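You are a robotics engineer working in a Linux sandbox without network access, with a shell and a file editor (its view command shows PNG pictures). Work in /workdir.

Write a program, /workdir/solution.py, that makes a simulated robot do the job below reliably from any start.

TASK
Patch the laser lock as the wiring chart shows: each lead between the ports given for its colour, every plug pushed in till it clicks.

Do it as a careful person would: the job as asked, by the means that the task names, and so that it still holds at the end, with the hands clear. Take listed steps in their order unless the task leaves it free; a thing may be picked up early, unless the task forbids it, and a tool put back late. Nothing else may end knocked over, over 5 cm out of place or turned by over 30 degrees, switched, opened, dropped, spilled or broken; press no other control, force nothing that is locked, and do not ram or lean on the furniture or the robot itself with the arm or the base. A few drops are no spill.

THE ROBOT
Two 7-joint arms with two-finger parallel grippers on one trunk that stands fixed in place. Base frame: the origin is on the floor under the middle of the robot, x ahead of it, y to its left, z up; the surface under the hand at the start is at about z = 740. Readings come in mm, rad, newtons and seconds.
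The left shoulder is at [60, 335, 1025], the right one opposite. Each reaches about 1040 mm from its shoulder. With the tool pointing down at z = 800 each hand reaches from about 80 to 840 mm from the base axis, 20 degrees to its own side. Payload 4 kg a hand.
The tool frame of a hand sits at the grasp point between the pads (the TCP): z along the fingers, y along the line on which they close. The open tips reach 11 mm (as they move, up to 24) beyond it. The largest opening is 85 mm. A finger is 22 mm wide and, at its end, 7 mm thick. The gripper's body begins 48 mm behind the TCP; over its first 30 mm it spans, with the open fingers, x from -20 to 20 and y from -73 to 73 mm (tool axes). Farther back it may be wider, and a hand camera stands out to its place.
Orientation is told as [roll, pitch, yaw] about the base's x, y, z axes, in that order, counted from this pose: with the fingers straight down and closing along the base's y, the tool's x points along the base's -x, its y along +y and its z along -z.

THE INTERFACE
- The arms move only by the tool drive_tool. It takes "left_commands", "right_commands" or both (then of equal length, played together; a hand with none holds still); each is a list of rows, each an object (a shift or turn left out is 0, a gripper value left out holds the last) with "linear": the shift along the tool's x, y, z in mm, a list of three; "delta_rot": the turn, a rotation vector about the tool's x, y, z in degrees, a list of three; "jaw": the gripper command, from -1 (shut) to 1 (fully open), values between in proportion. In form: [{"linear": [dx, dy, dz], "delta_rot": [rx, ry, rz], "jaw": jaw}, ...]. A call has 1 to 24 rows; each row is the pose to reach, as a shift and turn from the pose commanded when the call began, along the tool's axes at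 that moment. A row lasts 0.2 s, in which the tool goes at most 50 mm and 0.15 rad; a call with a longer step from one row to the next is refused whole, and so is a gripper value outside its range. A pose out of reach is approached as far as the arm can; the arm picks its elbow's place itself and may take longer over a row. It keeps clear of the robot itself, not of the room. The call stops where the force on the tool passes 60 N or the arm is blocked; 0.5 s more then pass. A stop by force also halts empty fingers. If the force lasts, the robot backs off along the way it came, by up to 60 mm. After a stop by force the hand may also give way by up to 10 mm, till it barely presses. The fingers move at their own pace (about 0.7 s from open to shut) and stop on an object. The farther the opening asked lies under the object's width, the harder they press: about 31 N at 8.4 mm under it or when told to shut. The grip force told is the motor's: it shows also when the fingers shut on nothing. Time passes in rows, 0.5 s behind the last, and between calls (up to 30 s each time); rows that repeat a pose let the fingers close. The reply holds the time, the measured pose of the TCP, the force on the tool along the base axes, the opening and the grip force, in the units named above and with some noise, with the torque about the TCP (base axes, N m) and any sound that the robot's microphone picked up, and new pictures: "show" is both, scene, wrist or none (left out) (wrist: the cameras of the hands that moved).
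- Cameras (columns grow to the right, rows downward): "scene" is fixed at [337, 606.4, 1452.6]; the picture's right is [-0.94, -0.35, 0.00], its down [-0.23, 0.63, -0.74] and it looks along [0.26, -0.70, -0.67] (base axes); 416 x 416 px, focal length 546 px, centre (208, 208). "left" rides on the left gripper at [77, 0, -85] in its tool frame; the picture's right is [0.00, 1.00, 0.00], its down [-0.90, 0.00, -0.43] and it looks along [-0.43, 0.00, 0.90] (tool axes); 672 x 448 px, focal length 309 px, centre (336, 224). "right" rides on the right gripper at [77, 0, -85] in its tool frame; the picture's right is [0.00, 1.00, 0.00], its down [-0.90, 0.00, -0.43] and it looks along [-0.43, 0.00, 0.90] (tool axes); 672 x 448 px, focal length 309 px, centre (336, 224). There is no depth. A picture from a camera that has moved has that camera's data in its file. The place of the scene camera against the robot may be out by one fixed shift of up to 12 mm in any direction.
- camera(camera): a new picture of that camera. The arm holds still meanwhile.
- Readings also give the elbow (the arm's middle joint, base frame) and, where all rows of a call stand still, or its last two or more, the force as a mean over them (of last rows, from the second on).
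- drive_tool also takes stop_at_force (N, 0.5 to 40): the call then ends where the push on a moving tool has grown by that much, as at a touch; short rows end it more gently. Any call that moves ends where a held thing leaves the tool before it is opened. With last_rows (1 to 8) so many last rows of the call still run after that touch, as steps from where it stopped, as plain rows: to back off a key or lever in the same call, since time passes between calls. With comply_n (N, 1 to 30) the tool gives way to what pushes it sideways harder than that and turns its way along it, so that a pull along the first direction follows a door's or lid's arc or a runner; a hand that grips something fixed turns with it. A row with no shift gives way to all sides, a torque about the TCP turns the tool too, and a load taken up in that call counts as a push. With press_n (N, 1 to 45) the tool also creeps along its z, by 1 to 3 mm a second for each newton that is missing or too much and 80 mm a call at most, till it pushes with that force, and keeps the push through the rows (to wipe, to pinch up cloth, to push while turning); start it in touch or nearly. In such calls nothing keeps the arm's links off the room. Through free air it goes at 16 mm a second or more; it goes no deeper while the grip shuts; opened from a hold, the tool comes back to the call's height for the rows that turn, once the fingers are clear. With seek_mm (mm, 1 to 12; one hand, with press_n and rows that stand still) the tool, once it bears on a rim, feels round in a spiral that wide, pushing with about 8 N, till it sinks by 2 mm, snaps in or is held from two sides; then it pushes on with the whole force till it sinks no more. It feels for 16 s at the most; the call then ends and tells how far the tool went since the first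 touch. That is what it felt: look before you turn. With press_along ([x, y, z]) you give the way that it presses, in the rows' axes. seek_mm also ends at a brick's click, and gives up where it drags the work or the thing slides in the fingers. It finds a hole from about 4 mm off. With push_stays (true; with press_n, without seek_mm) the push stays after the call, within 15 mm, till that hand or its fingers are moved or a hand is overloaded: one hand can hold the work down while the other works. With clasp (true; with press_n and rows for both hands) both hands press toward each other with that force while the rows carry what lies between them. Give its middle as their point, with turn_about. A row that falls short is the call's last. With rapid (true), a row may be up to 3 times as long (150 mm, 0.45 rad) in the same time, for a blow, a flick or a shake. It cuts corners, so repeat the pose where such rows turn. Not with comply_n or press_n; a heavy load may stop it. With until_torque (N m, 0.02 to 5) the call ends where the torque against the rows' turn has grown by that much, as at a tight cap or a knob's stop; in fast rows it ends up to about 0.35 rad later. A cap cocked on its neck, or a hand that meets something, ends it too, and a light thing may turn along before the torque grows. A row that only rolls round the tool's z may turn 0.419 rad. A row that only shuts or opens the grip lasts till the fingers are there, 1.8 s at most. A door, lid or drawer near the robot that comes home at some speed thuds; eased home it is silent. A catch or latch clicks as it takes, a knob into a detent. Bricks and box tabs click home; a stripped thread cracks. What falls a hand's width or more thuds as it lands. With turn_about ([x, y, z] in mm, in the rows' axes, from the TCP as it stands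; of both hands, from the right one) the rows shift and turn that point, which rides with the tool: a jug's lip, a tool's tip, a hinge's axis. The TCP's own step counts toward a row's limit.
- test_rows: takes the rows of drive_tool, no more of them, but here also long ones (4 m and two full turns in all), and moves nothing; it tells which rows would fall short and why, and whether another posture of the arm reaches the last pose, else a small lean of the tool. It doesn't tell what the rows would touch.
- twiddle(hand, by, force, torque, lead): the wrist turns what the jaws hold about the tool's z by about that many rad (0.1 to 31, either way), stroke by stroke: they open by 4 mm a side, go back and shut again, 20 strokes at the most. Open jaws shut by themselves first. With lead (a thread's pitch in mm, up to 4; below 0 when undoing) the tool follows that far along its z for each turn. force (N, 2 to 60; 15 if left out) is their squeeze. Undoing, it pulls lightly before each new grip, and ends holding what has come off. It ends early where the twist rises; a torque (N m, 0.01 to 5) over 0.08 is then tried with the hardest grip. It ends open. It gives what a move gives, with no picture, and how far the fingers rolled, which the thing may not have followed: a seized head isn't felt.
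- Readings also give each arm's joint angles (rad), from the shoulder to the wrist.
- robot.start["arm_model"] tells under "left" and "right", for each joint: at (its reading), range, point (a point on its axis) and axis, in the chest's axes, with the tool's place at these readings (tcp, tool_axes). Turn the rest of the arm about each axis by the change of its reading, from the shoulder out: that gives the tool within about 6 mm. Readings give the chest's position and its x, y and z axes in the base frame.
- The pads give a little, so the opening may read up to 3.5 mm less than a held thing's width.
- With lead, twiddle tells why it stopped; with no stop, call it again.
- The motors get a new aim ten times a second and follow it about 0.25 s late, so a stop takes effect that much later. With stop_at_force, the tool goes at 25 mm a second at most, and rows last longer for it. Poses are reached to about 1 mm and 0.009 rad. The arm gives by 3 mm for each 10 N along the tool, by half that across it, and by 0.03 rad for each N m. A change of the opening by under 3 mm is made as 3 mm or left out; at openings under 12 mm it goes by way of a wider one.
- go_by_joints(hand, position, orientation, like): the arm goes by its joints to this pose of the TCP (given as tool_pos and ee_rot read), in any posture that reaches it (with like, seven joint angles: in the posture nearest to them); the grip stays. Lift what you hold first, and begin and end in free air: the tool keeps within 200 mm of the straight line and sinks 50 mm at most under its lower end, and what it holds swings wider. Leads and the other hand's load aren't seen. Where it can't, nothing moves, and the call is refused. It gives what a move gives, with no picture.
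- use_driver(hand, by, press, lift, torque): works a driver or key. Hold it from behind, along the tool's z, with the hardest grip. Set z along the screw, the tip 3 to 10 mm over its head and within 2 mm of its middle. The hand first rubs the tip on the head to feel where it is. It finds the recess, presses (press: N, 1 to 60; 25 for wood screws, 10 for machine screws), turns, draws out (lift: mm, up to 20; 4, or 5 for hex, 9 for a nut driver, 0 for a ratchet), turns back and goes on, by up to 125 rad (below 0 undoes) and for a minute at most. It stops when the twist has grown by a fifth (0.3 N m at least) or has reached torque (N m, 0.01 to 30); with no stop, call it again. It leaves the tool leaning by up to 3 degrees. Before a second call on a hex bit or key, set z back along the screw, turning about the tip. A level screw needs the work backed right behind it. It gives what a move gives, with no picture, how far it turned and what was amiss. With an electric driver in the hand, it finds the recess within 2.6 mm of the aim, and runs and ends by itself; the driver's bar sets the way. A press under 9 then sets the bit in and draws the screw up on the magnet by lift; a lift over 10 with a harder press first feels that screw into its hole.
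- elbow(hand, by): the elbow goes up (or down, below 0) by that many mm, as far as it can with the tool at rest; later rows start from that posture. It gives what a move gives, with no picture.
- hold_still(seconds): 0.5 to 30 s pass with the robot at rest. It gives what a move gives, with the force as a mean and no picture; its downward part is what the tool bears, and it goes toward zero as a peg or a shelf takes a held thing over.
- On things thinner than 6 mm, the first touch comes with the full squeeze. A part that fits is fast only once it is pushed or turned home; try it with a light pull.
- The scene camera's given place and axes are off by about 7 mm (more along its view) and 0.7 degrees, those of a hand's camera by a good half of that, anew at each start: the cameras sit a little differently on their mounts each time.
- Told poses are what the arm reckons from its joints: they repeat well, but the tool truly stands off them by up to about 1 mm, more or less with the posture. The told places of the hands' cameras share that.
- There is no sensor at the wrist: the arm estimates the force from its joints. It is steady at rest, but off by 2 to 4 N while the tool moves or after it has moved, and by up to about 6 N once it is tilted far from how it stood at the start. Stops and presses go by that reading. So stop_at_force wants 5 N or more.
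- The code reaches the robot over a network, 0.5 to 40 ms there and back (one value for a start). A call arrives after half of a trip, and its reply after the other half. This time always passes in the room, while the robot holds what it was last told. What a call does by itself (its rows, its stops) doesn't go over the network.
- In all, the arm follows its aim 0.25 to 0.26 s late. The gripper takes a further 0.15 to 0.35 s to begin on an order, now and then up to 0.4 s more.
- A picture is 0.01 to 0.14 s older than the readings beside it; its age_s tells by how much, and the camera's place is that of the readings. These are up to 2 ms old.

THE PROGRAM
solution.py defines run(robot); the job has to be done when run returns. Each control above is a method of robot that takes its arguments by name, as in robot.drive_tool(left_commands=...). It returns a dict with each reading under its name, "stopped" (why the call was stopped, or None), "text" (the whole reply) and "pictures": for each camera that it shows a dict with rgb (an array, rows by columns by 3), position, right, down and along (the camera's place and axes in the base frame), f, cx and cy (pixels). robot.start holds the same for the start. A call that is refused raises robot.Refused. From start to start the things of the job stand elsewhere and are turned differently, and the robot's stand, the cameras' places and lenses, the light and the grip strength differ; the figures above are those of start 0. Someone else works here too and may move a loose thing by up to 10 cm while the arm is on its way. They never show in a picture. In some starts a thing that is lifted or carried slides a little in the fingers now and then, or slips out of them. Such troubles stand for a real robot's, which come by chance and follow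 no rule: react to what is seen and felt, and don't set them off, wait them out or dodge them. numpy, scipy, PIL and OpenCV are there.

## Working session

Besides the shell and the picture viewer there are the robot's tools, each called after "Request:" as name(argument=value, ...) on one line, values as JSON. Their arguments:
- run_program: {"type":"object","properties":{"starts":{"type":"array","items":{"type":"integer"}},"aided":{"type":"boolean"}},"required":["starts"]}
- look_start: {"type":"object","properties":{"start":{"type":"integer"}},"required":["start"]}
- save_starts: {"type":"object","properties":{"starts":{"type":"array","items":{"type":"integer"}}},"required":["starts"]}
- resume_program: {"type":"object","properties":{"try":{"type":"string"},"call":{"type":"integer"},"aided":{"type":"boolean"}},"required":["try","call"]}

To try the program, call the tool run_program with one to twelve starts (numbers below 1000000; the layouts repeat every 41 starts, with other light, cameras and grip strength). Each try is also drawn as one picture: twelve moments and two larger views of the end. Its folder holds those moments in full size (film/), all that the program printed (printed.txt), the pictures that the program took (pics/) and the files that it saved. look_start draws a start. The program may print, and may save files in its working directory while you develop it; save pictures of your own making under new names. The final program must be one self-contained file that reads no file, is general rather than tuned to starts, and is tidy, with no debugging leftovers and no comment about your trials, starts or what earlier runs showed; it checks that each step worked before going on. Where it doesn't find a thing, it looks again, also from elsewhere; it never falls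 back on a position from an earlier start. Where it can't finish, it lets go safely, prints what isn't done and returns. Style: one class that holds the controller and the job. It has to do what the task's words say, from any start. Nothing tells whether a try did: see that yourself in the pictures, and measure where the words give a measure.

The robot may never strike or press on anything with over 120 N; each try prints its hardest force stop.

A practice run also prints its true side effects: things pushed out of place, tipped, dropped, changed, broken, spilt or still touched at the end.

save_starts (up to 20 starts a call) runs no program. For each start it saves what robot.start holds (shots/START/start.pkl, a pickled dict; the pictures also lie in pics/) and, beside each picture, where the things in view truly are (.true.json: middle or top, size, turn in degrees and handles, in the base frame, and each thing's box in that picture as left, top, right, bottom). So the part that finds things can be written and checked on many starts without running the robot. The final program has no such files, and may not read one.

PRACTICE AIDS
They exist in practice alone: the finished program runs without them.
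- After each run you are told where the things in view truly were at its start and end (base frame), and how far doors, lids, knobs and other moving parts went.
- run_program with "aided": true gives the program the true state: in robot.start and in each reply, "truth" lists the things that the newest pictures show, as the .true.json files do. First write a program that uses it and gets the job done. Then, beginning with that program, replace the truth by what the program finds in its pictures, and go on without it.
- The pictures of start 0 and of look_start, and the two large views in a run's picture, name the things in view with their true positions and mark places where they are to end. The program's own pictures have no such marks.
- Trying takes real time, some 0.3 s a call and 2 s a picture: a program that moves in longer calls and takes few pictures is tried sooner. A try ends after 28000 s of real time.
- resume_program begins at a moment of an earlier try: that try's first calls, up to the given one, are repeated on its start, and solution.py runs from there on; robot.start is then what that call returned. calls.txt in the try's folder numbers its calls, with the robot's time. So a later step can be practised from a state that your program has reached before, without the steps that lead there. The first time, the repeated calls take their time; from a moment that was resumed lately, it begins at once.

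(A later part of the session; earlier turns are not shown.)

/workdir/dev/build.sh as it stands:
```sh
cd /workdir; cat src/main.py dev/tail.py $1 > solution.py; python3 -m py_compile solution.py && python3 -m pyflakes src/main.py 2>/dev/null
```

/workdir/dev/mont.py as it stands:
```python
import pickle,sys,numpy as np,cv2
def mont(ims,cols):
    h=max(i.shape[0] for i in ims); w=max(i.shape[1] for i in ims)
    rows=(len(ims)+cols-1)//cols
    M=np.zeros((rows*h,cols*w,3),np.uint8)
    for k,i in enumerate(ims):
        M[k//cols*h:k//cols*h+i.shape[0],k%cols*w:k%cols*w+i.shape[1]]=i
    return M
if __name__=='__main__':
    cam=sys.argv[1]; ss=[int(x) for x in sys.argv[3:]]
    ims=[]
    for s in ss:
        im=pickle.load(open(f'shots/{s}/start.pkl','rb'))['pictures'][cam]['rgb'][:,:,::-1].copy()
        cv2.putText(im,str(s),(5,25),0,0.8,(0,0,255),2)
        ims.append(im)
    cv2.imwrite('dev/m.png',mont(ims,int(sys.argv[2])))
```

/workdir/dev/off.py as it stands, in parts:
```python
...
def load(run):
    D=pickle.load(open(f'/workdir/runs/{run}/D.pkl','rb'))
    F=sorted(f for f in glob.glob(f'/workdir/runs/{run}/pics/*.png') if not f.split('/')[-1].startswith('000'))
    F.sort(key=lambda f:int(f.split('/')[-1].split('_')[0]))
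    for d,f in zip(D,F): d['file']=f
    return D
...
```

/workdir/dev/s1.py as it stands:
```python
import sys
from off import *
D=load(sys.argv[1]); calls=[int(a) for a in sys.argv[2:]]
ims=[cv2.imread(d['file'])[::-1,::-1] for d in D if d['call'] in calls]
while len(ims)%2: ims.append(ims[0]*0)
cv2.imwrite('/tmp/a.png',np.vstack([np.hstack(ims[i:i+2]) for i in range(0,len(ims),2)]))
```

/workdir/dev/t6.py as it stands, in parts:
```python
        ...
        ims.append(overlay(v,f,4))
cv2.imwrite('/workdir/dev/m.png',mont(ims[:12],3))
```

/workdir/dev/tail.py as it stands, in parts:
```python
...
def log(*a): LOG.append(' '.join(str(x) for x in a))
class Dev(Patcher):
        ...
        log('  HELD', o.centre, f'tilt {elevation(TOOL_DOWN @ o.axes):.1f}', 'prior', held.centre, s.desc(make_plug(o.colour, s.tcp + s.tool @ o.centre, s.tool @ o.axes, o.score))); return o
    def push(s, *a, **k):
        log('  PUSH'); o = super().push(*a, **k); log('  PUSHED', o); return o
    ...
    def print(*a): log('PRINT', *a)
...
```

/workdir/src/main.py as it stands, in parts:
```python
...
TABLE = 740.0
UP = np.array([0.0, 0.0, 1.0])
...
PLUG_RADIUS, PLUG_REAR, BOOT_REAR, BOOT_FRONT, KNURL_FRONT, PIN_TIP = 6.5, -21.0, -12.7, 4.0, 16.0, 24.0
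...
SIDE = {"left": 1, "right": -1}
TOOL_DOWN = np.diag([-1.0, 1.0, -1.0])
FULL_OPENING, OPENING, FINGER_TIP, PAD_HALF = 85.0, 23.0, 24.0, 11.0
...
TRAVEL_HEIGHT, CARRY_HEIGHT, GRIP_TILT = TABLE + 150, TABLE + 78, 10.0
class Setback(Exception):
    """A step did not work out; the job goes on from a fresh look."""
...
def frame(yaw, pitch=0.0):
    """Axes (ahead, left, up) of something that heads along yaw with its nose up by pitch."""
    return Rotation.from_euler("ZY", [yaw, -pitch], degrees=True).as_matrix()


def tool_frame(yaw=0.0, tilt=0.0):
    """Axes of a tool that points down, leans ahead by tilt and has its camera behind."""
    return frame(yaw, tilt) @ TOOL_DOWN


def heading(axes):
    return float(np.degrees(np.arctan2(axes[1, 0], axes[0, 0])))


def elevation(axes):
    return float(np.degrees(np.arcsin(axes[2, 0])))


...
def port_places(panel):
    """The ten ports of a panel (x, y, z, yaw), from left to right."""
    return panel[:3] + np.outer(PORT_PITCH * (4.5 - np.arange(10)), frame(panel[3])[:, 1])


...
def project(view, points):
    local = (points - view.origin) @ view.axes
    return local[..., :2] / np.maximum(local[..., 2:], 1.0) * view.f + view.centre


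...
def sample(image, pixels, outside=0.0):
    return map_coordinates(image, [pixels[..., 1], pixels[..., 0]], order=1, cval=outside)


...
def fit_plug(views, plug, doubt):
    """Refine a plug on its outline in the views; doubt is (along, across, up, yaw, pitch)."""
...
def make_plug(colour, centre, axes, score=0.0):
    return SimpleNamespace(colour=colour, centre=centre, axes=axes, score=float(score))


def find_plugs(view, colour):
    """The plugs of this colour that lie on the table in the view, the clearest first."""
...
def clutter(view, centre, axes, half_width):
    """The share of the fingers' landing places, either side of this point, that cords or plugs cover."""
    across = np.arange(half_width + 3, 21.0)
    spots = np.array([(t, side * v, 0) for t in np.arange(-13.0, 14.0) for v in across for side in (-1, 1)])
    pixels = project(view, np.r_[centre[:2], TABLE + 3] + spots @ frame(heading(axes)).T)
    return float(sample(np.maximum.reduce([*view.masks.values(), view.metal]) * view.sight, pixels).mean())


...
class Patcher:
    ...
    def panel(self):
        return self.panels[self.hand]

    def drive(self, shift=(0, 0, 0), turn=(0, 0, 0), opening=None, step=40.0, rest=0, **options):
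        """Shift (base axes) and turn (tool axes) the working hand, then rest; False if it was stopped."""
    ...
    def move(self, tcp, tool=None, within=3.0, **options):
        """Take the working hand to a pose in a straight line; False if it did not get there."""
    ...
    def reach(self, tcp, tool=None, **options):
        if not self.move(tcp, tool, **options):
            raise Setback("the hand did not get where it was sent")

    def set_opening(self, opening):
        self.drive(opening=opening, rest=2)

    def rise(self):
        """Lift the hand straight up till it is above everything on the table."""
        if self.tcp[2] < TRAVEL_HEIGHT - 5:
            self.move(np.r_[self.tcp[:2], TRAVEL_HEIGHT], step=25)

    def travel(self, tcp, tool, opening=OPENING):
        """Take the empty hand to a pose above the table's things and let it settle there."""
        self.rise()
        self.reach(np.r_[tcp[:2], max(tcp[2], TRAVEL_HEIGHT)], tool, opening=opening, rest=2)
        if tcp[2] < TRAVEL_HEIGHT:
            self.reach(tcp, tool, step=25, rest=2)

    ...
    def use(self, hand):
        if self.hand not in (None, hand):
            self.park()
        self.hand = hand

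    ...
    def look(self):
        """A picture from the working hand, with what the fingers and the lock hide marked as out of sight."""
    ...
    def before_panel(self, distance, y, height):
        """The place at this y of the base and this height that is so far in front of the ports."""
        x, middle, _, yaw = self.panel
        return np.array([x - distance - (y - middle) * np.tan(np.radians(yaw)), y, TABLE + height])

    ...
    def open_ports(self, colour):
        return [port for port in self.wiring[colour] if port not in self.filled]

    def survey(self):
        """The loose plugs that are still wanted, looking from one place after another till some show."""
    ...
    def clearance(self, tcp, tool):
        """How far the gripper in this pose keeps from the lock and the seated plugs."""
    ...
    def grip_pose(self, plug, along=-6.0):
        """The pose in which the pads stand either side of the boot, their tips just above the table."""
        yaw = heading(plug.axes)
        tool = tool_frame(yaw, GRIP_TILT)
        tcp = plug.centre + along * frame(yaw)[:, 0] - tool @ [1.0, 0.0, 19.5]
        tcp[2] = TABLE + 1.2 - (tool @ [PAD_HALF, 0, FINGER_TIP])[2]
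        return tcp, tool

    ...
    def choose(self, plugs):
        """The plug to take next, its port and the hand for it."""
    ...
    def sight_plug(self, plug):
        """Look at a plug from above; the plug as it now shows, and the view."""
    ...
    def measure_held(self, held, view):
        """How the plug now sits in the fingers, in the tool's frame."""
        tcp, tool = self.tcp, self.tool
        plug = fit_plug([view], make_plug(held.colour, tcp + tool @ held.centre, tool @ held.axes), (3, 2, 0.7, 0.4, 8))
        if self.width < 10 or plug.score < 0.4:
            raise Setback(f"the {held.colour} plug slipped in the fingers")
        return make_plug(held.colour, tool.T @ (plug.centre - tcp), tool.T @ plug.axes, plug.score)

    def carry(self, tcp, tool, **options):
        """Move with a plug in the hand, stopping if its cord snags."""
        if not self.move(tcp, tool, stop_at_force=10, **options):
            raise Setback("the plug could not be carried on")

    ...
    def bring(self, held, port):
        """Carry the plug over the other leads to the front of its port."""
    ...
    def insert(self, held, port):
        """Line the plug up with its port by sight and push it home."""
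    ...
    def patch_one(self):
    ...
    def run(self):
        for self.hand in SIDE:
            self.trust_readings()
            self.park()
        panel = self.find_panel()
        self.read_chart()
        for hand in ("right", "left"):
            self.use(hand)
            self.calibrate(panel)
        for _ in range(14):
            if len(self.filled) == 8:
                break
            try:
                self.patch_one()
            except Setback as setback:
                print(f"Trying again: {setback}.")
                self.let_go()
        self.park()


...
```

```bash
cd /workdir; cat > dev/ed.py <<'E'
class Ed:
    def __init__(s,f='/workdir/src/main.py'): s.f=f; s.s=open(f).read()
    def rep(s,a,b):
        assert s.s.count(a)==1,(s.s.count(a),a)
        s.s=s.s.replace(a,b)
    def between(s,a,b,new):
        assert s.s.count(a)==1,(s.s.count(a),a)
        i=s.s.index(a); j=s.s.index(b,i+1)
        s.s=s.s[:i]+new+s.s[j:]
    def save(s): open(s.f,'w').write(s.s)
E
python3 - <<'E'
import sys; sys.path.insert(0,'dev')
from ed import Ed
e=Ed()
e.between('def clutter(','# -------','''def clutter(view, colour, place, yaw, radius):
    """The share of each strip beside a place on a lead (at the offsets STRIPS) that other cords or plugs cover."""
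    spots = np.array([[(t, v, 0) for t in np.arange(-15.0, 16.0, 2)] for v in STRIPS])
    pixels = project(view, np.r_[place[:2], TABLE + PLUG_RADIUS] + spots @ frame(yaw).T)
    beside = sample(np.maximum(view.masks[colour], view.metal) * view.sight, pixels) * (np.abs(spots[..., 1]) > radius + 2.5)
    return np.maximum(sample(view.foreign[colour] * view.sight, pixels), beside).mean(1)


def plug_clutter(view, plug):
    return clutter(view, plug.colour, plug.centre + GRIP_PLACE * plug.axes[:, 0], heading(plug.axes), PLUG_RADIUS)


def trace_cord(view, plug):
    """Places along a plug's cord, 10 mm apart, each with the heading that leads back to the plug."""
    place, yaw, path = np.r_[(plug.centre + PLUG_REAR * plug.axes[:, 0])[:2], TABLE + 3], heading(plug.axes), []
    evidence = np.maximum(cv2.blur(view.masks[plug.colour], (3, 3)), 0.4 * view.foreign[plug.colour]) * view.sight
    turns = np.arange(-36.0, 37.0, 3)
    while len(path) < 14:
        ways = np.array([frame(yaw + turn)[:, 0] for turn in turns])
        fit = sample(evidence, project(view, place - ways[:, None] * np.arange(6.0, 19.0, 2)[:, None])).mean(1)
        best = np.argmax(fit - 0.002 * np.abs(turns))
        if fit[best] < 0.3:
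            break
        place, yaw = place - 10 * ways[best], yaw + turns[best]
        path.append((place, yaw))
    return path


''')
e.rep('''TRAVEL_HEIGHT, CARRY_HEIGHT, GRIP_TILT = TABLE + 150, TABLE + 78, 10.0
''','''TRAVEL_HEIGHT, CARRY_HEIGHT = TABLE + 150, TABLE + 78
GRIP_TILT, GRIP_PLACE = 10.0, -6.0
STRIPS = np.arange(-36.0, 37.0)
UNDER_FINGERS = np.abs(STRIPS) < 20
''')
e.between('    def survey(self):','    # -------','''    def survey(self):
        """The loose plugs that are still wanted, looking from one place after another till a promising one shows."""
        plugs = []
        for distance, offset in ((60, 0), (40, 200), (40, -200), (170, 0), (-30, 330), (-30, -330), (160, 250), (160, -250)):
            if offset:
                self.use("left" if offset > 0 else "right")
            try:
                self.travel(self.before_panel(distance, self.panel[1] + offset, 270), tool_frame())
            except Setback:
                continue
            view = self.look()
            for colour in filter(self.open_ports, self.wiring):
                for plug in find_plugs(view, colour):
                    if all(np.linalg.norm(p.centre - plug.centre) > 11 for p in plugs if p.colour == colour):
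                        plug.clutter = plug_clutter(view, plug)[UNDER_FINGERS].mean()
                        plugs.append(plug)
            if any(plug.score > 0.75 and self.failures(plug) < 2 for plug in plugs):
                break
        return plugs

''')
e.between('    def grip_pose(','    def strain(','''    def grip_pose(self, plug):
        """The pose in which the pads stand either side of the boot, their tips just above the table."""
        yaw = heading(plug.axes)
        tool = tool_frame(yaw, GRIP_TILT)
        tcp = plug.centre + GRIP_PLACE * frame(yaw)[:, 0] - tool @ [1.0, 0.0, 19.5]
        tcp[2] = TABLE + 1.2 - (tool @ [PAD_HALF, 0, FINGER_TIP])[2]
        return tcp, tool

    def failures(self, plug):
        """How many tries at a plug in this place have come to nothing."""
        return sum(p.colour == plug.colour and np.linalg.norm(p.centre - plug.centre) < 15 for p in self.tried)

    def burying(self, port, plugs):
        """How many of these loose plugs the cord that hangs from this port would come to lie on."""
        places = [(plug.centre - port_places(self.panel)[port]) @ frame(self.panel[3]) for plug in plugs]
        return sum(np.clip((25 - abs(y)) / 12, 0, 1) for x, y, _ in places if -190 < x < 0)

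''')
e.between('    def choose(','    # -------','''    def choose(self, plugs):
        """The plug to take next, its port and the hand for it."""
        options = []
        places = port_places(self.panel)
        for plug in plugs:
            ports = sorted(self.open_ports(plug.colour))
            others = [p for p in plugs if p is not plug]
            partner = max((p for p in others if p.colour == plug.colour), key=lambda p: p.score, default=None)
            tcp, tool = self.grip_pose(plug)
            cost = (8 * plug.clutter + 8 * (1 - plug.score) + 2 * self.failures(plug) + 0.5 * len(ports)
                    + 6 * (self.clearance(tcp, tool) < 3))
            if partner is None or len(ports) == 1:
                port = min(ports, key=lambda k: np.linalg.norm(places[k] - plug.centre))
            else:
                # The left plug takes the left port, and goes first unless it would cross its partner.
                side = 1 if plug.centre[1] > partner.centre[1] else -1
                port = ports[0] if side > 0 else ports[1]
                cost += float(side * (places[port][1] - partner.centre[1]) < 30)
            cost += 5 * self.burying(port, others)
            for hand in SIDE:
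                strain = max(self.strain(hand, tcp, tool),
                             self.strain(hand, places[port] + [-32, 0, 20], tool_frame(0, GRIP_TILT)))
                options.append((cost + 6 * strain ** 2 + 0.4 * (hand != self.hand) - SIDE[hand] * plug.centre[1] / 300,
                                plug, port, hand))
        return min(options, key=lambda option: option[0])[1:]

''')
e.between('    def sight_plug(','    def measure_held(','''    def sight_plug(self, plug, tcp, tool):
        """Look at a plug from this pose; the plug as it now shows, and the view."""
        self.travel(tcp, tool, opening=0)
        view = self.look()
        near = [p for p in find_plugs(view, plug.colour) if np.linalg.norm(p.centre - plug.centre) < 20]
        plug = near[0] if near else fit_plug([view], plug, (3, 3, 0.7, 8, 2))
        if plug.score < 0.5:
            raise Setback(f"the {plug.colour} plug is not where it was seen")
        return plug, view

    def hover(self, plug, above):
        """Bring the open fingers just over a plug; they come down shut and part the cords that hang over it."""
        tcp, tool = self.grip_pose(plug)
        tcp = tcp + (plug.centre[2] - TABLE + PLUG_RADIUS + 1.0) * UP
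        cover = plug_clutter(above, plug)
        offsets = [v for v in range(-26, 27, 2) if self.clearance(tcp + v * tool[:, 1], tool) > 2]
        if 0 not in offsets:
            raise Setback(f"there is no room for the fingers at the {plug.colour} plug")
        offset = min(offsets, key=lambda v: cover[np.abs(STRIPS - v) < 11].mean() + 0.002 * abs(v))
        landing = tcp + offset * tool[:, 1]
        self.travel(np.r_[landing[:2], TRAVEL_HEIGHT], tool, opening=0)
        if self.clearance(landing, tool) > 25:
            self.reach(landing + 30 * UP, tool, step=25)
        self.reach(landing, tool, stop_at_force=7)
        if offset:
            self.reach(tcp, tool, stop_at_force=7)
        if cover[UNDER_FINGERS].mean() > 0.05:
            self.set_opening(OPENING + 14)
        self.drive(opening=OPENING, rest=4)

    def pick(self, plug):
        """Take a plug by its boot; the plug in the tool's frame."""
        ahead = np.r_[(plug.centre + 25 * plug.axes[:, 0])[:2], TRAVEL_HEIGHT]
        plug, above = self.sight_plug(plug, ahead, tool_frame(heading(plug.axes)))
        self.hover(plug, above)
        close = self.look()
        nearly = fit_plug([close], plug, (3, 3, 1, 8, 3))
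        if nearly.score < 0.5:
            raise Setback(f"the {plug.colour} plug is no longer where it was")
        both = fit_plug([above, close], nearly, (3, 3, 1.5, 5, 6))
        plug = both if np.linalg.norm(nearly.centre - plug.centre) < 3 else nearly
        tcp, tool = self.grip_pose(plug)
        self.reach(np.r_[tcp[:2], self.tcp[2]], tool, stop_at_force=7)
        self.move(tcp, tool, step=4, rest=1, stop_at_force=7)
        if self.tcp[2] > tcp[2] + 3:
            raise Setback(f"something lies under the fingers at the {plug.colour} plug")
        self.set_opening(0)
        if not 11.0 < self.width < 14.5:
            raise Setback(f"the fingers did not close on the {plug.colour} plug alone")
        held = make_plug(plug.colour, self.tool.T @ (plug.centre - self.tcp) * [1, 0, 1],
                         self.tool.T @ frame(heading(self.tool @ TOOL_DOWN), elevation(plug.axes)))
        self.carry(self.tcp + 25 * UP, self.tool, rest=2)
        return self.measure_held(held, self.look())

    def tug(self, plug):
        """Draw a plug that can't be taken where it lies out into the open by its cord."""
        plug, view = self.sight_plug(plug, np.r_[plug.centre[:2], TABLE + 230], tool_frame())
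        options = []
        for index, (place, yaw) in enumerate(trace_cord(view, plug)):
            tcp, tool = np.r_[place[:2], TABLE + FINGER_TIP], tool_frame((yaw + 90) % 180 - 90)
            cover = clutter(view, plug.colour, place, yaw, 3.0)[UNDER_FINGERS].mean()
            if index > 0 and self.clearance(tcp, tool) > 6:
                options.append((cover + 0.01 * index + self.strain(self.hand, tcp, tool) ** 2, tcp, tool))
        if not options:
            raise Setback(f"the {plug.colour} plug's cord can't be reached")
        _, tcp, tool = min(options, key=lambda option: option[0])
        self.travel(np.r_[tcp[:2], TRAVEL_HEIGHT], tool)
        self.reach(tcp + 12 * UP, tool, stop_at_force=7)
        self.move(tcp - 2 * UP, tool, step=2, stop_at_force=5)
        self.set_opening(0)
        if self.width < 1.0:
            raise Setback(f"the fingers missed the {plug.colour} cord")
        axes = frame(self.panel[3])
        depth, side, _ = (plug.centre - self.panel[:3]) @ axes
        room = max(0.0, (tcp - self.panel[:3]) @ axes[:, 0] + 250)
        self.carry(self.tcp + 8 * UP - min(max(depth + 90, 45), room) * axes[:, 0], tool)
        self.carry(self.tcp - np.sign(side) * 25 * axes[:, 1], tool)
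        self.set_opening(OPENING)
        self.rise()

''')
e.between('    def patch_one(','    def run(self)','''    def patch_one(self):
        plugs = self.survey()
        if not plugs:
            raise Setback("no loose plug was found")
        plug, port, hand = self.choose(plugs)
        self.use(hand)
        stuck = self.clearance(*self.grip_pose(plug)) < 3 or self.failures(plug) % 3 == 2
        self.tried.append(plug)
        if stuck:
            self.tug(plug)
            return
        held = self.pick(plug)
        self.bring(held, port)
        self.insert(held, port)
        self.filled.add(port)
        self.set_opening(OPENING)
        self.rise()

''')
e.rep('self.setbacks = []','self.tried = []')
e.rep('for _ in range(14)','for _ in range(16)')
e.save()
E
cat >> dev/tail.py <<'E'
E
python3 - <<'E'
import sys; sys.path.insert(0,'/workdir/dev')
from ed import Ed
e=Ed('/workdir/dev/tail.py')
e.rep("    def push(s,","""    def tug(s, *a):
        log('  TUG'); return super().tug(*a)
    def push(s,""")
e.save()
E
cat > dev/sum.py <<'E'
"""compact digest of runs: python3 dev/sum.py RUNPREFIX [-v]"""
import sys,glob,re,numpy as np
for run in sorted(glob.glob(f'/workdir/runs/{sys.argv[1]}*')):
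    print('==',run.split('/')[-1]); push=None; line=''
    for l in open(run+'/log.txt'):
        l=l.rstrip()
        m=re.match(r'\s+#(\d+) (\w+) (\w) t([\d.]+) p\[(.*?)\] r\[(.*?)\] F\[(.*?)\] w([\d.-]+)',l)
        if m:
            call=m[1]
            if push is not None: push.append((float(m[5].split(',')[0]),[float(x) for x in m[7].split()]))
            if 'stopped' in l and 'stopped: None' not in l: line+=f' STOP#{call}'
            if 'thud' in l: line+=f' THUD#{call}'
        elif l.startswith('CHOOSE'):
            if line: print(line)
            m=re.match(r'CHOOSE (\w+) \[(.*?)\] yaw (\S+) pitch \S+ score (\S+) (\S+).* (\d) (\w+) (#\d+)',l); c=[round(float(x)) for x in m[2].split()][:2]
            line=f' {m[8]} {m[1][0]}{c} y{m[3]} s{m[4]} c{float(m[5]):.2f} ->{m[6]}{m[7][0]}'
        elif l.startswith('  HELD'):
            m=re.match(r'  HELD \[(.*?)\] tilt (\S+)',l); h=[float(x) for x in m[1].split()]; line+=f' H({h[0]:.0f},{h[2]:.0f},{float(m[2]):.0f})'
        elif l.startswith('  PUSHED'):
            F=np.array([p[1] for p in push]); line+=f' F{-F[:,0].min():.0f} adv{push[-1][0]-push[0][0]:.0f} '+('ok' if 'True' in l else 'FAIL'); push=None
        elif l.startswith('  PUSH'): push=[]
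        elif l.startswith('  ') and l[2].isupper(): line+=' '+l.strip()[:60]
        elif l.startswith('PRINT'): line+=f' !#{call} '+l[6:].replace('Trying again: ','')
        elif l.startswith('EXC'): line+=' EXC'
    print(line)
E
bash dev/build.sh; python3 dev/sum.py 010 | head -8
```

```text
== 010_start1
 #27 b[436, 215] y29 s1.00 c0.00 ->3l H(-5,21,-10) H(-6,22,-7) F16 adv9 ok
 #54 b[404, 272] y42 s1.00 c0.00 ->2l H(-6,21,-10) H(-5,21,-9) F14 adv9 ok
 #80 g[418, -155] y15 s1.00 c0.02 ->5r H(-5,23,-12) H(-7,24,-9) F25 adv10 ok
 #111 g[438, -212] y-36 s1.00 c0.01 ->7r H(-6,24,-12) H(-6,24,-10) F18 adv9 ok
 #139 r[421, -82] y-13 s1.00 c0.06 ->6r H(-5,22,-12) H(-6,23,-11) F20 adv9 ok
 #166 y[398, 60] y8 s1.00 c0.23 ->4r H(-5,24,-12) H(-5,25,-10) F9 adv8 ok
 #191 y[390, 124] y-1 s0.88 c0.34 ->1l !#193 the yellow plug is no longer where it was.
```

Request:
run_program(starts=[1,4], aided=true)

```text
start 1: the program ran to its end; ended at 383 s after 260 calls; force stops 0; side effects: none; picture: runs/011_start1/film.png
truly, at the start (base frame, mm): yellow patch lead middle [287.0, 80.0, 743.0]; yellow plug middle [392.0, 126.0, 746.0], turned -83.0 degrees; yellow plug middle [400.0, 61.0, 746.0], turned -83.0 degrees; blue patch lead middle [325.0, 190.0, 743.0]; blue plug middle [404.0, 272.0, 746.0], turned -61.0 degrees; blue plug middle [436.0, 214.0, 746.0], turned -61.0 degrees; green patch lead middle [323.0, -216.0, 743.0]; green plug middle [419.0, -155.0, 746.0], turned -75.0 degrees; green plug middle [437.0, -219.0, 746.0], turned -75.0 degrees; red patch lead middle [323.0, -26.0, 743.0]; red plug middle [438.0, -17.0, 746.0], turned -102.0 degrees; red plug middle [424.0, -81.0, 746.0], turned -102.0 degrees; coil spacer middle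 [530.0, -387.0, 779.0], turned -90.0 degrees; lock chassis middle [576.0, 12.0, 790.0], turned -90.0 degrees; coil spacer middle [530.0, -435.0, 779.0], turned -90.0 degrees; trap coil middle [400.0, -429.0, 749.0], turned -86.0 degrees
truly, at the end (base frame, mm): yellow patch lead middle [389.0, 106.0, 761.0]; yellow plug middle [494.0, 173.0, 782.0], turned -90.0 degrees; yellow plug middle [494.0, 35.0, 782.0], turned -91.0 degrees; blue patch lead middle [386.0, 102.0, 763.0]; blue plug middle [494.0, 127.0, 782.0], turned -90.0 degrees; blue plug middle [493.0, 81.0, 782.0], turned -90.0 degrees; green patch lead middle [387.0, -57.0, 765.0]; green plug middle [494.0, -11.0, 782.0], turned -90.0 degrees; green plug middle [494.0, -103.0, 783.0], turned -90.0 degrees; red patch lead middle [388.0, -100.0, 762.0]; red plug middle [494.0, -57.0, 782.0], turned -90.0 degrees; red plug middle [494.0, -149.0, 782.0], turned -90.0 degrees; heat shield middle [490.0, 435.0, 797.0], turned -90.0 degrees; coil spacer middle [530.0, -387.0, 779.0], turned -90.0 degrees; coil spacer middle [530.0, -435.0, 779.0], turned -90.0 degrees; coil spacer middle [530.0, -483.0, 779.0], turned -90.0 degrees
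8 filled; t 383.3 ; notes 0

start 4: the program ran to its end; ended at 471 s after 294 calls; force stops 0; side effects: none; picture: runs/011_start4/film.png
truly, at the start (base frame, mm): yellow patch lead middle [335.0, -39.0, 743.0]; yellow plug middle [446.0, -10.0, 746.0], turned -92.0 degrees; yellow plug middle [443.0, -76.0, 746.0], turned -92.0 degrees; blue patch lead middle [280.0, 33.0, 743.0]; blue plug middle [376.0, 93.0, 746.0], turned -75.0 degrees; blue plug middle [394.0, 30.0, 746.0], turned -75.0 degrees; green patch lead middle [458.0, -371.0, 743.0]; green plug middle [570.0, -347.0, 746.0], turned -95.0 degrees; green plug middle [564.0, -413.0, 746.0], turned -95.0 degrees; red patch lead middle [329.0, -213.0, 743.0]; red plug middle [427.0, -153.0, 746.0], turned -75.0 degrees; red plug middle [443.0, -217.0, 746.0], turned -75.0 degrees; coil spacer middle [580.0, -487.0, 779.0], turned -90.0 degrees; coil spacer middle [580.0, -535.0, 779.0], turned -90.0 degrees; coil spacer middle [580.0, -583.0, 779.0], turned -90.0 degrees; trap coil middle [450.0, -529.0, 749.0], turned -86.0 degrees
truly, at the end (base frame, mm): yellow patch lead middle [439.0, 31.0, 762.0]; yellow plug middle [546.0, 95.0, 782.0], turned -91.0 degrees; yellow plug middle [541.0, -42.0, 782.0], turned -92.0 degrees; blue patch lead middle [437.0, 23.0, 762.0]; blue plug middle [544.0, 50.0, 782.0], turned -92.0 degrees; blue plug middle [543.0, 3.0, 782.0], turned -91.0 degrees; green patch lead middle [447.0, -114.0, 770.0]; green plug middle [540.0, -88.0, 783.0], turned 79.0 degrees; green plug middle [537.0, -180.0, 782.0], turned -92.0 degrees; red patch lead middle [430.0, -179.0, 761.0]; red plug middle [539.0, -134.0, 782.0], turned -92.0 degrees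; red plug middle [535.0, -226.0, 782.0], turned -92.0 degrees; heat shield middle [540.0, 335.0, 797.0], turned -90.0 degrees; nozzle gasket middle [395.0, 390.0, 759.0], turned -90.0 degrees; steel nozzle middle [415.0, 310.0, 762.0], turned -90.0 degrees; gasket peg middle [395.0, 390.0, 751.0], turned -90.0 degrees
8 filled; t 471.0 ; notes 1
```

```bash
cd /workdir; python3 dev/sum.py 011; grep -n "CHOOSE green" runs/011_start4/log.txt | cut -c1-150
```

```text
== 011_start1
 #28 y[391, 128] y8 s1.00 c0.00 ->1l H(-5,20,-13) H(-5,20,-12) F10 adv8 ok
 #55 y[402, 59] y-24 s1.00 c0.00 ->4l H(-6,20,-11) H(-7,20,-12) F8 adv7 ok
 #82 b[435, 215] y29 s1.00 c0.00 ->3l H(-6,21,-10) H(-6,22,-9) F14 adv8 ok
 #109 b[404, 272] y42 s1.00 c0.00 ->2l H(-6,21,-8) H(-5,21,-8) F18 adv10 ok
 #138 r[437, -15] y-12 s1.00 c0.00 ->6l H(-5,20,-10) H(-5,20,-10) F18 adv9 ok
 #167 g[419, -156] y15 s1.00 c0.00 ->5r H(-6,23,-10) H(-7,24,-8) F24 adv11 ok
 #200 r[422, -84] y-6 s1.00 c0.02 ->8r H(-5,23,-10) H(-6,23,-9) F22 adv10 ok
 #231 g[434, -208] y-41 s1.00 c0.00 ->7r H(-6,23,-10) H(-6,24,-10) F23 adv9 ok
== 011_start4
 #27 r[441, -218] y14 s1.00 c0.00 ->8r H(-6,22,-9) H(-6,23,-7) F19 adv9 ok
 #57 r[426, -152] y16 s1.00 c0.00 ->6r H(-6,22,-11) H(-6,23,-10) F9 adv8 ok
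 #84 g[563, -413] y-7 s1.00 c0.13 ->7r H(-6,22,-10) H(-6,23,-8) F13 adv9 ok
 #114 y[442, -76] y-2 s1.00 c0.00 ->4r STOP#125 !#125 the plug could not be carried on.
 #129 y[445, -10] y-2 s1.00 c0.00 ->1r H(-5,21,-12) H(-4,21,-12) F21 adv9 ok
 #159 b[393, 29] y15 s1.00 c0.06 ->3r H(-5,23,-7) H(-6,24,-6) F18 adv10 ok
 #190 y[454, -73] y-60 s0.99 c0.00 ->4r H(-5,20,-19) H(-5,21,-18) F7 adv8 ok
 #217 b[377, 103] y51 s0.90 c0.00 ->2l H(-5,23,-11) H(-4,23,-5) F21 adv10 ok
 #253 g[568, -332] y-6 s0.87 c0.00 ->5r TUG STOP#258
 #265 g[452, -324] y-53 s0.98 c0.00 ->5r H(-4,23,-10) H(-5,24,-8) F22 adv9 ok
112:CHOOSE green [ 562.8 -413.4  746.5] yaw -7 pitch 0.1 score 1.00 0.128 | truth [564.0, -413.0, 746.0] yaw -5.0 tilt 90 err [-1.2 -0.4  0.5] 7 right
319:CHOOSE green [ 567.6 -332.3  746.4] yaw -6 pitch 0.1 score 0.87 0.000 | truth [569.0, -331.0, 747.0] yaw 176.0 tilt 90 err [-1.4 -1.3 -0.6] 5 righ
334:CHOOSE green [ 451.6 -324.1  746.5] yaw -53 pitch -0.2 score 0.98 0.000 | truth [452.0, -326.0, 747.0] yaw 127.0 tilt 90 err [-0.4  1.9 -0.5] 5 ri
```

View /workdir/runs/011_start4/film.png

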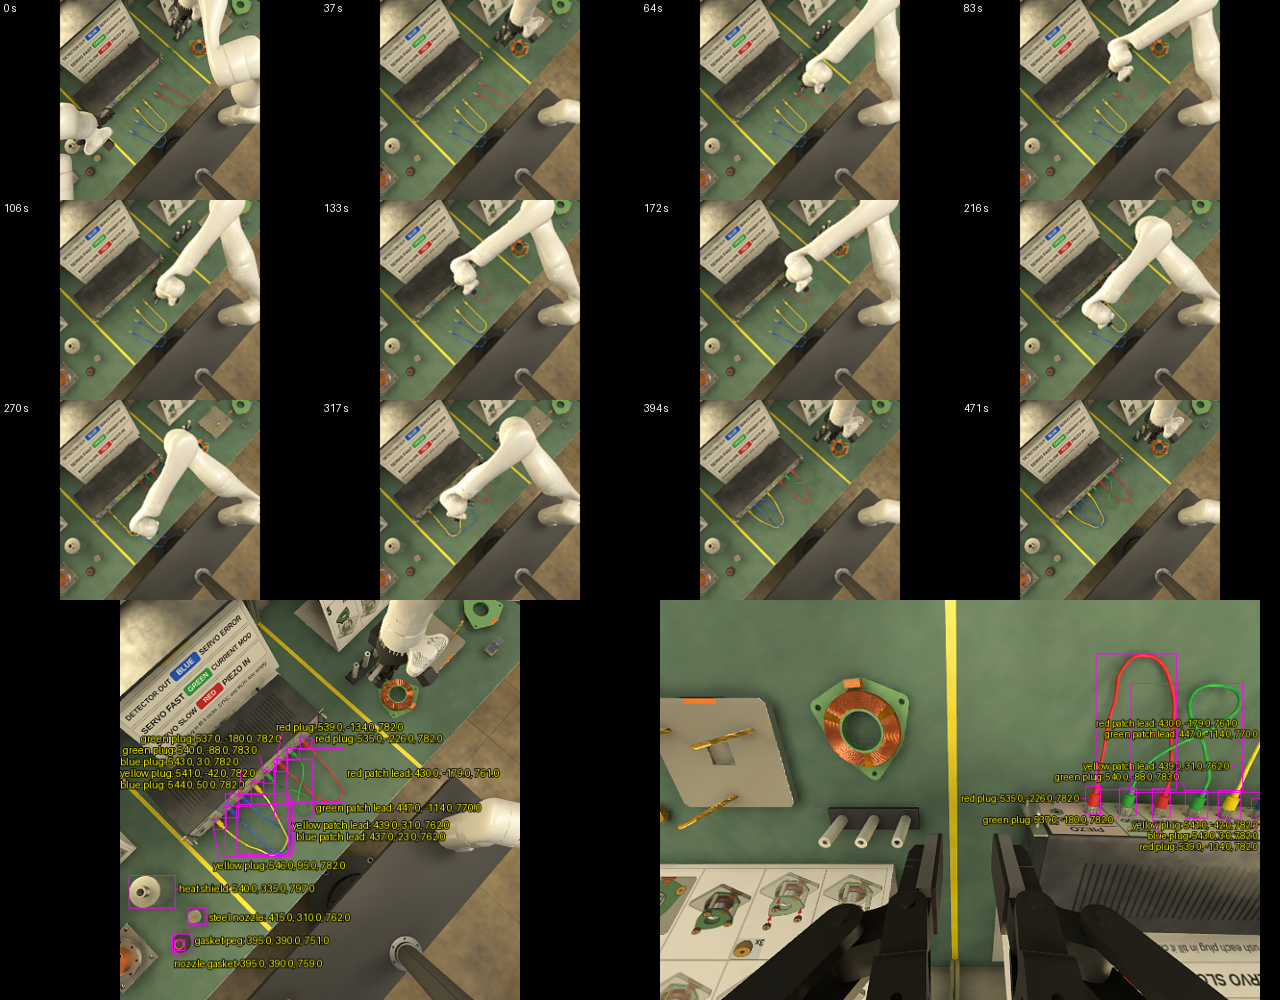

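```bash
cd /workdir; sed -n '/#119 /,/#128 /p' runs/011_start4/log.txt | cut -c1-250 | sed 's/ q\[.*\]//' ; sed -n '/#254 /,$p' runs/011_start4/log.txt | sed 's/ q\[[^]]*\]//' | cut -c1-220; cd dev; python3 s1.py 011_start4 $(grep LOOK ../runs/011_start4/log.txt | tail -8 | head -8 | sed 's/.*#//; s/ .*//' | sed -n '1,2p;3p;6,8p')
```

```text
      #119 drive r t198.0 p[433.5, -75.4, 780.2] r[ 0.  -9.8 -2.3] F[ 2.6 -0.9  1.8] w0.0
      #120 drive r t200.2 p[434.4, -75.9, 780.8] r[ -0.2 -10.1  -2.3] F[ 0.7 -1.2  2.6] w22.8
      #121 LOOK pick
      #122 drive r t201.1 p[434.4, -76.0, 780.9] r[ -0.2 -10.1  -2.3] F[ 0.5 -1.2  2.7] w22.8
      #123 drive r t202.6 p[434.4, -75.2, 766.7] r[ -0.2 -10.   -2.3] F[ 0.8 -0.8  1. ] w22.8
      #124 drive r t204.2 p[434.4, -75.3, 766.7] r[ -0.2 -10.   -2.3] F[ 0.7 -0.8  1. ] w12.7
      #125 drive r t206.2 p[434.2, -75.0, 792.0] r[ -0.2 -10.1  -2.3] F[ 2.5 -2.   1. ] w0.0 stopped in row 3 (right hand): the held thing left the tool; the commanded pose is now the measured one
PRINT Trying again: the plug could not be carried on.
      #126 drive r t207.9 p[434.2, -75.0, 792.0] r[ -0.2 -10.1  -2.3] F[ 2.8 -1.9  0.9] w22.8
      #127 drive r t209.4 p[433.8, -75.3, 890.1] r[ -0.2 -10.1  -2.3] F[ 1.4  1.7 -1. ] w22.8
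      #128 drive r t211.2 p[495.2, -65.6, 1009.9] r[ 0.1 -0.2  0.2] F[ 1.6 -2.1  2.5] w22.8
      #254 drive r t397.4 p[567.3, -332.5, 969.8] r[-0.1 -0.1  0.1] F[1.4 0.3 1.1] w0.0
      #255 LOOK sight_plug
      #256 drive r t399.0 p[486.7, -325.3, 889.9] r[-0.1  0.2 -7.1] F[ 1.8 -0.4  1.8] w22.8
      #257 drive r t404.1 p[487.5, -325.0, 775.6] r[-0.1  0.3 -7.1] F[2.7 0.8 4.9] w22.8
      #258 drive r t406.4 p[487.5, -325.2, 763.8] r[ 0.   0.2 -7.1] F[ 1.9 -0.8  2.4] w22.8 stopped in row 7 (right hand): the force on the tool changed by as much as was asked; the commanded pose now lies on the row's l
      #259 drive r t408.1 p[487.6, -325.2, 763.9] r[ 0.   0.2 -7.1] F[ 1.4 -0.5  1.6] w2.8
      #260 drive r t413.1 p[377.5, -322.3, 770.8] r[ 0.1 -0.1 -6.8] F[ 3.7 -0.2  2.4] w2.8
      #261 drive r t414.6 p[378.0, -297.4, 770.2] r[ 0.1 -0.1 -6.8] F[ 1.4 -2.6  1.9] w2.8
      #262 drive r t416.1 p[378.0, -297.4, 770.3] r[-0.2 -0.5 -6.8] F[ 2.4 -1.1  2.6] w22.8
      #263 drive r t417.7 p[377.0, -297.6, 889.3] r[ 0.1 -0.4 -6.7] F[ 1.  -0.7  1.7] w22.8
      #264 drive r t420.2 p[494.0, -65.1, 1009.8] r[0.  0.  0.1] F[2.2 0.  2.7] w22.8
      #265 LOOK survey
   seen green [ 451.6 -324.1  746.5] yaw -53 pitch -0.2 score 0.98 0.000 | truth [452.0, -326.0, 747.0] yaw 127.0 tilt 90 err [-0.4  1.9 -0.5]
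CHOOSE green [ 451.6 -324.1  746.5] yaw -53 pitch -0.2 score 0.98 0.000 | truth [452.0, -326.0, 747.0] yaw 127.0 tilt 90 err [-0.4  1.9 -0.5] 5 right #265
      #266 drive r t422.9 p[466.0, -344.0, 890.3] r[  0.1  -0.2 -53.2] F[1.4 0.7 1.9] w0.0
      #267 LOOK sight_plug
      #268 drive r t424.4 p[446.5, -318.1, 890.6] r[  0.1 -10.1 -53.2] F[ 2.6 -1.1  1.6] w0.0
      #269 drive r t425.7 p[446.6, -316.8, 809.9] r[  0.1 -10.  -53.2] F[3.  0.1 2.5] w0.0
      #270 drive r t427.4 p[446.7, -317.1, 780.2] r[  0.1 -10.  -53.2] F[ 1.2 -0.9  4.4] w0.0
      #271 drive r t429.6 p[446.7, -317.1, 780.2] r[  0.1 -10.  -53.2] F[ 1.1 -0.9  4.3] w22.8
      #272 LOOK pick
      #273 drive r t430.5 p[446.7, -317.1, 780.2] r[  0.1 -10.  -53.2] F[ 1.2 -0.8  4.3] w22.8
      #274 drive r t432.0 p[446.7, -318.2, 767.1] r[  0.1 -10.  -53.2] F[0.7 0.4 2.7] w22.8
      #275 drive r t433.6 p[446.8, -318.2, 767.2] r[  0.1 -10.  -53.2] F[1.  0.1 1.9] w12.7
      #276 drive r t435.5 p[447.1, -318.7, 792.7] r[  0.1 -10.  -53.2] F[3.1 2.  2. ] w12.7
      #277 LOOK pick
  HELD [-4.5  1.1 22.9] tilt -9.6 prior [-3.9  0.  21.7] green [ 453.  -324.8  770.9] yaw -53 pitch 0.5 score 1.00 0.000 | truth [452.0, -326.0, 772.0] yaw 128.0 tilt 90 err [ 1.   1.2 -1.1]
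      #278 drive r t438.1 p[446.9, -318.4, 840.3] r[  0.2 -10.  -53.2] F[ 1.2 -0.5  0.6] w12.7
      #279 drive r t448.1 p[495.2, -87.7, 838.8] r[-0.2 -9.5 -1.7] F[ 1.7 -1.6  2. ] w12.7
      #280 drive r t450.6 p[495.2, -88.1, 803.8] r[-0.2 -9.5 -1.8] F[ 0.4 -1.   2.2] w12.7
      #281 LOOK insert
  HELD [-5.3 -0.3 23.5] tilt -8.5 prior [-4.5  1.1 22.9] green [504.3 -88.7 781.5] yaw -2 pitch 1.0 score 0.70 0.000 | truth [504.0, -89.0, 783.0] yaw 177.0 tilt 90 err [ 0.3  0.3 -1.5]
      #282 drive r t452.6 p[517.7, -87.7, 804.2] r[ 0.2 -8.5 -2.3] F[-1.2 -0.3  2.2] w12.7
  PUSH
      #283 drive r t454.2 p[523.0, -87.7, 804.7] r[ 0.2 -8.4 -2.3] F[-0.9 -1.6  1.7] w13.2
      #284 drive r t455.5 p[524.3, -87.8, 804.8] r[ 0.1 -8.3 -2.3] F[-3.8 -1.3  2.5] w12.7
      #285 drive r t456.8 p[525.3, -87.5, 804.8] r[ 0.  -8.1 -2.2] F[-8.8 -1.7  3.8] w12.7
      #286 drive r t458.2 p[526.5, -87.7, 804.9] r[ 0.  -7.8 -2.1] F[-11.1  -1.5   4. ] w12.7
      #287 drive r t459.5 p[527.5, -87.6, 805.0] r[ 0.  -7.5 -2. ] F[-16.   -1.6   4.6] w12.7
      #288 drive r t460.9 p[527.9, -87.6, 805.1] r[-0.1 -7.3 -2. ] F[-18.4  -3.2   6.1] w12.7
      #289 drive r t462.2 p[528.8, -87.4, 805.2] r[-0.1 -7.1 -1.9] F[-22.1  -3.1   7.1] w12.7
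      #290 drive r t463.5 p[532.5, -87.8, 804.4] r[-0.1 -7.1 -1.8] F[-21.5  -2.    3.6] w12.7 heard: snap
      #291 drive r t465.1 p[532.1, -87.7, 803.9] r[ 0.1 -8.3 -2.2] F[-2.6 -0.7  2.1] w12.7
  PUSHED True
      #292 drive r t466.6 p[533.4, -87.6, 803.9] r[ 0.1 -8.3 -2.2] F[-0.3 -0.3  2. ] w23.2
      #293 drive r t467.9 p[533.7, -88.2, 890.0] r[ 0.2 -8.3 -2.2] F[ 0.7 -1.4  0.3] w23.2
      #294 go_by r t471.0 p[449.1, -400.3, 1030.2] r[ 0.  -0.2 -0.1] F[2.  1.3 0.3] w23.2
```

View /tmp/a.png

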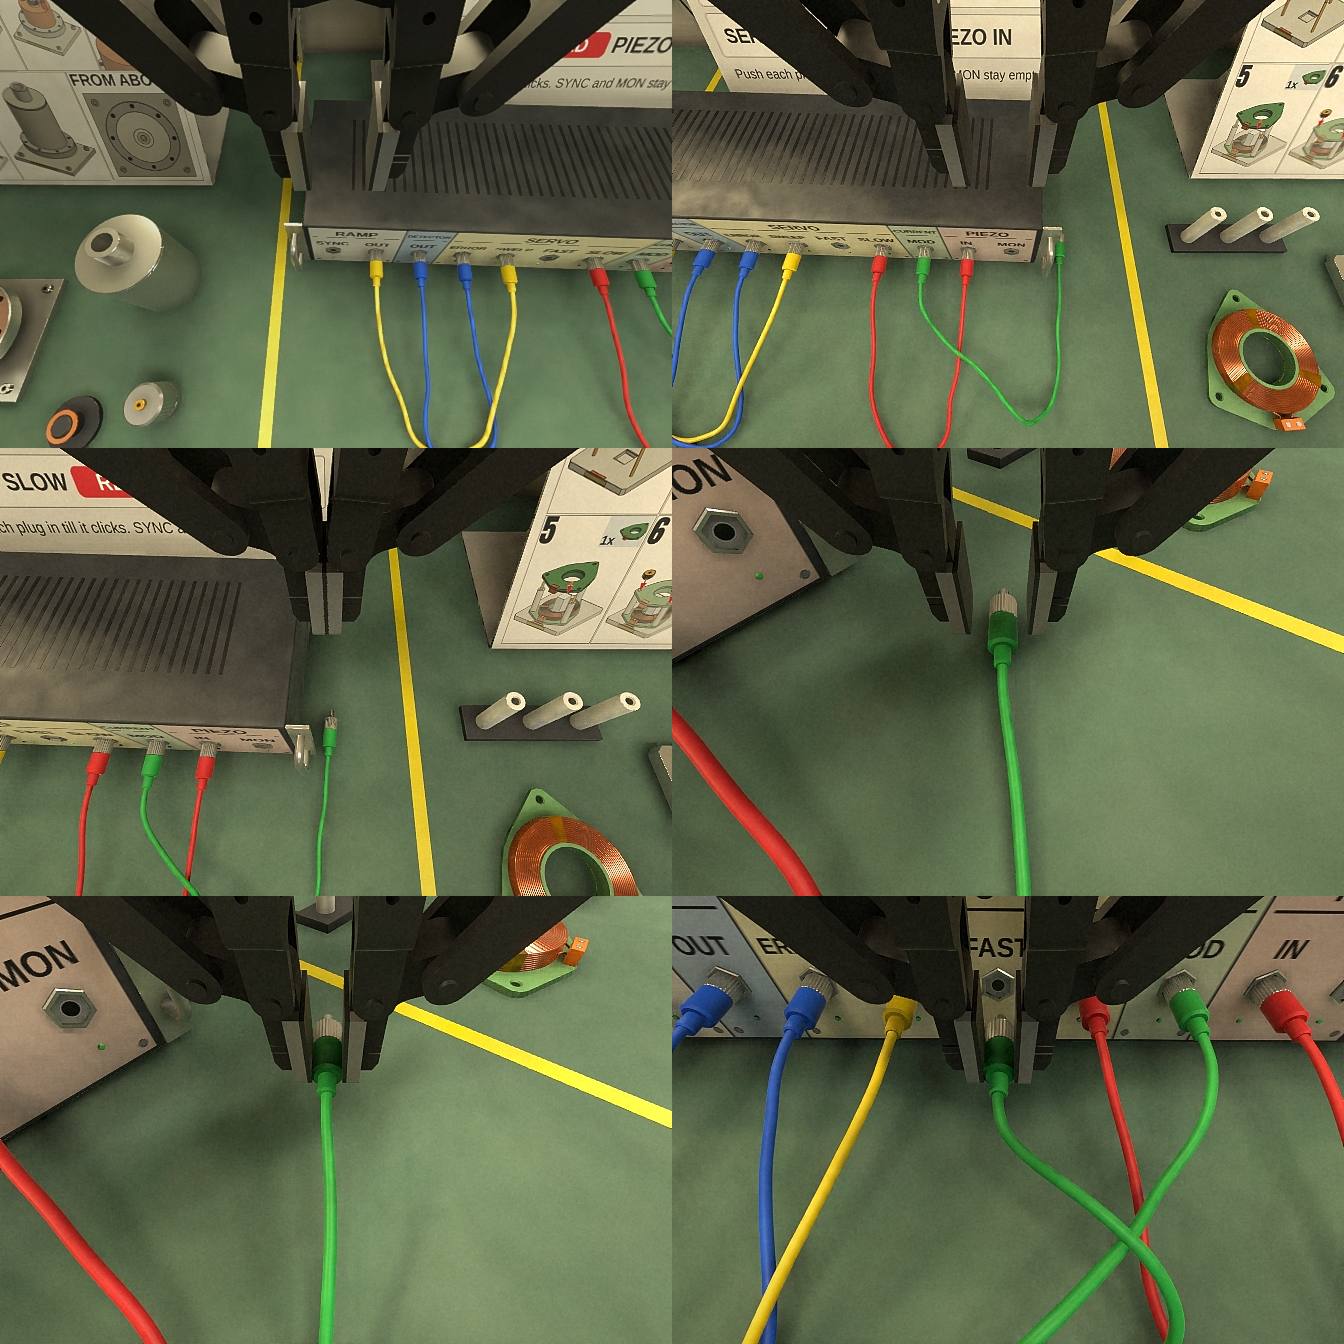

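```bash
cd /workdir/dev; cat > s3.py <<'E'
import sys
from off import *
ims=[]
for s in sys.argv[1:]:
    D=pickle.load(open(f'/workdir/runs/008_start{s}/D.pkl','rb'))
    d=[d for d in D if d['tag']=='chart'][0]
    print(s,d['tool'][0],[ (t['centre'],t['yaw'],t.get('tilt'),t['size']) for t in d['truth'] if 'chart' in t['name'] or 'chassis' in t['name']])
    im=d['pic']['rgb'][::-1,::-1,::-1].copy(); ims.append(im)
cv2.imwrite('/tmp/a.png',np.vstack([np.hstack(ims[i:i+2]) for i in range(0,len(ims),2)]))
E
python3 s3.py 4 7 23 30 2>&1 | cut -c1-250; python3 -c "
import PIL; print(PIL.__version__)
from PIL import ImageFont; f=ImageFont.load_default(40); print(f, f.getname())"
```

```text
4 [ 526.1  -88.  1001. ] [([623.0, -68.0, 790.0], -92.0, 0, [504.0, 185.0, 100.0])]
7 [ 478.9  -24.8 1000.2] [([576.0, -5.0, 790.0], -91.0, 0, [504.0, 185.0, 100.0])]
23 [ 446.7  -91.3 1062.9] [([578.0, -112.0, 790.0], -91.0, 0, [504.0, 185.0, 100.0]), ([781.0, -55.0, 898.0], -90.0, 0, [420.0, 178.0, 315.0])]
30 [ 529.3   38.8 1000.1] [([626.0, 60.0, 790.0], -88.0, 0, [504.0, 185.0, 100.0])]
12.3.0
<PIL.ImageFont.FreeTypeFont object at 0x7f67ea625d30> ('Aileron', 'Regular')
```

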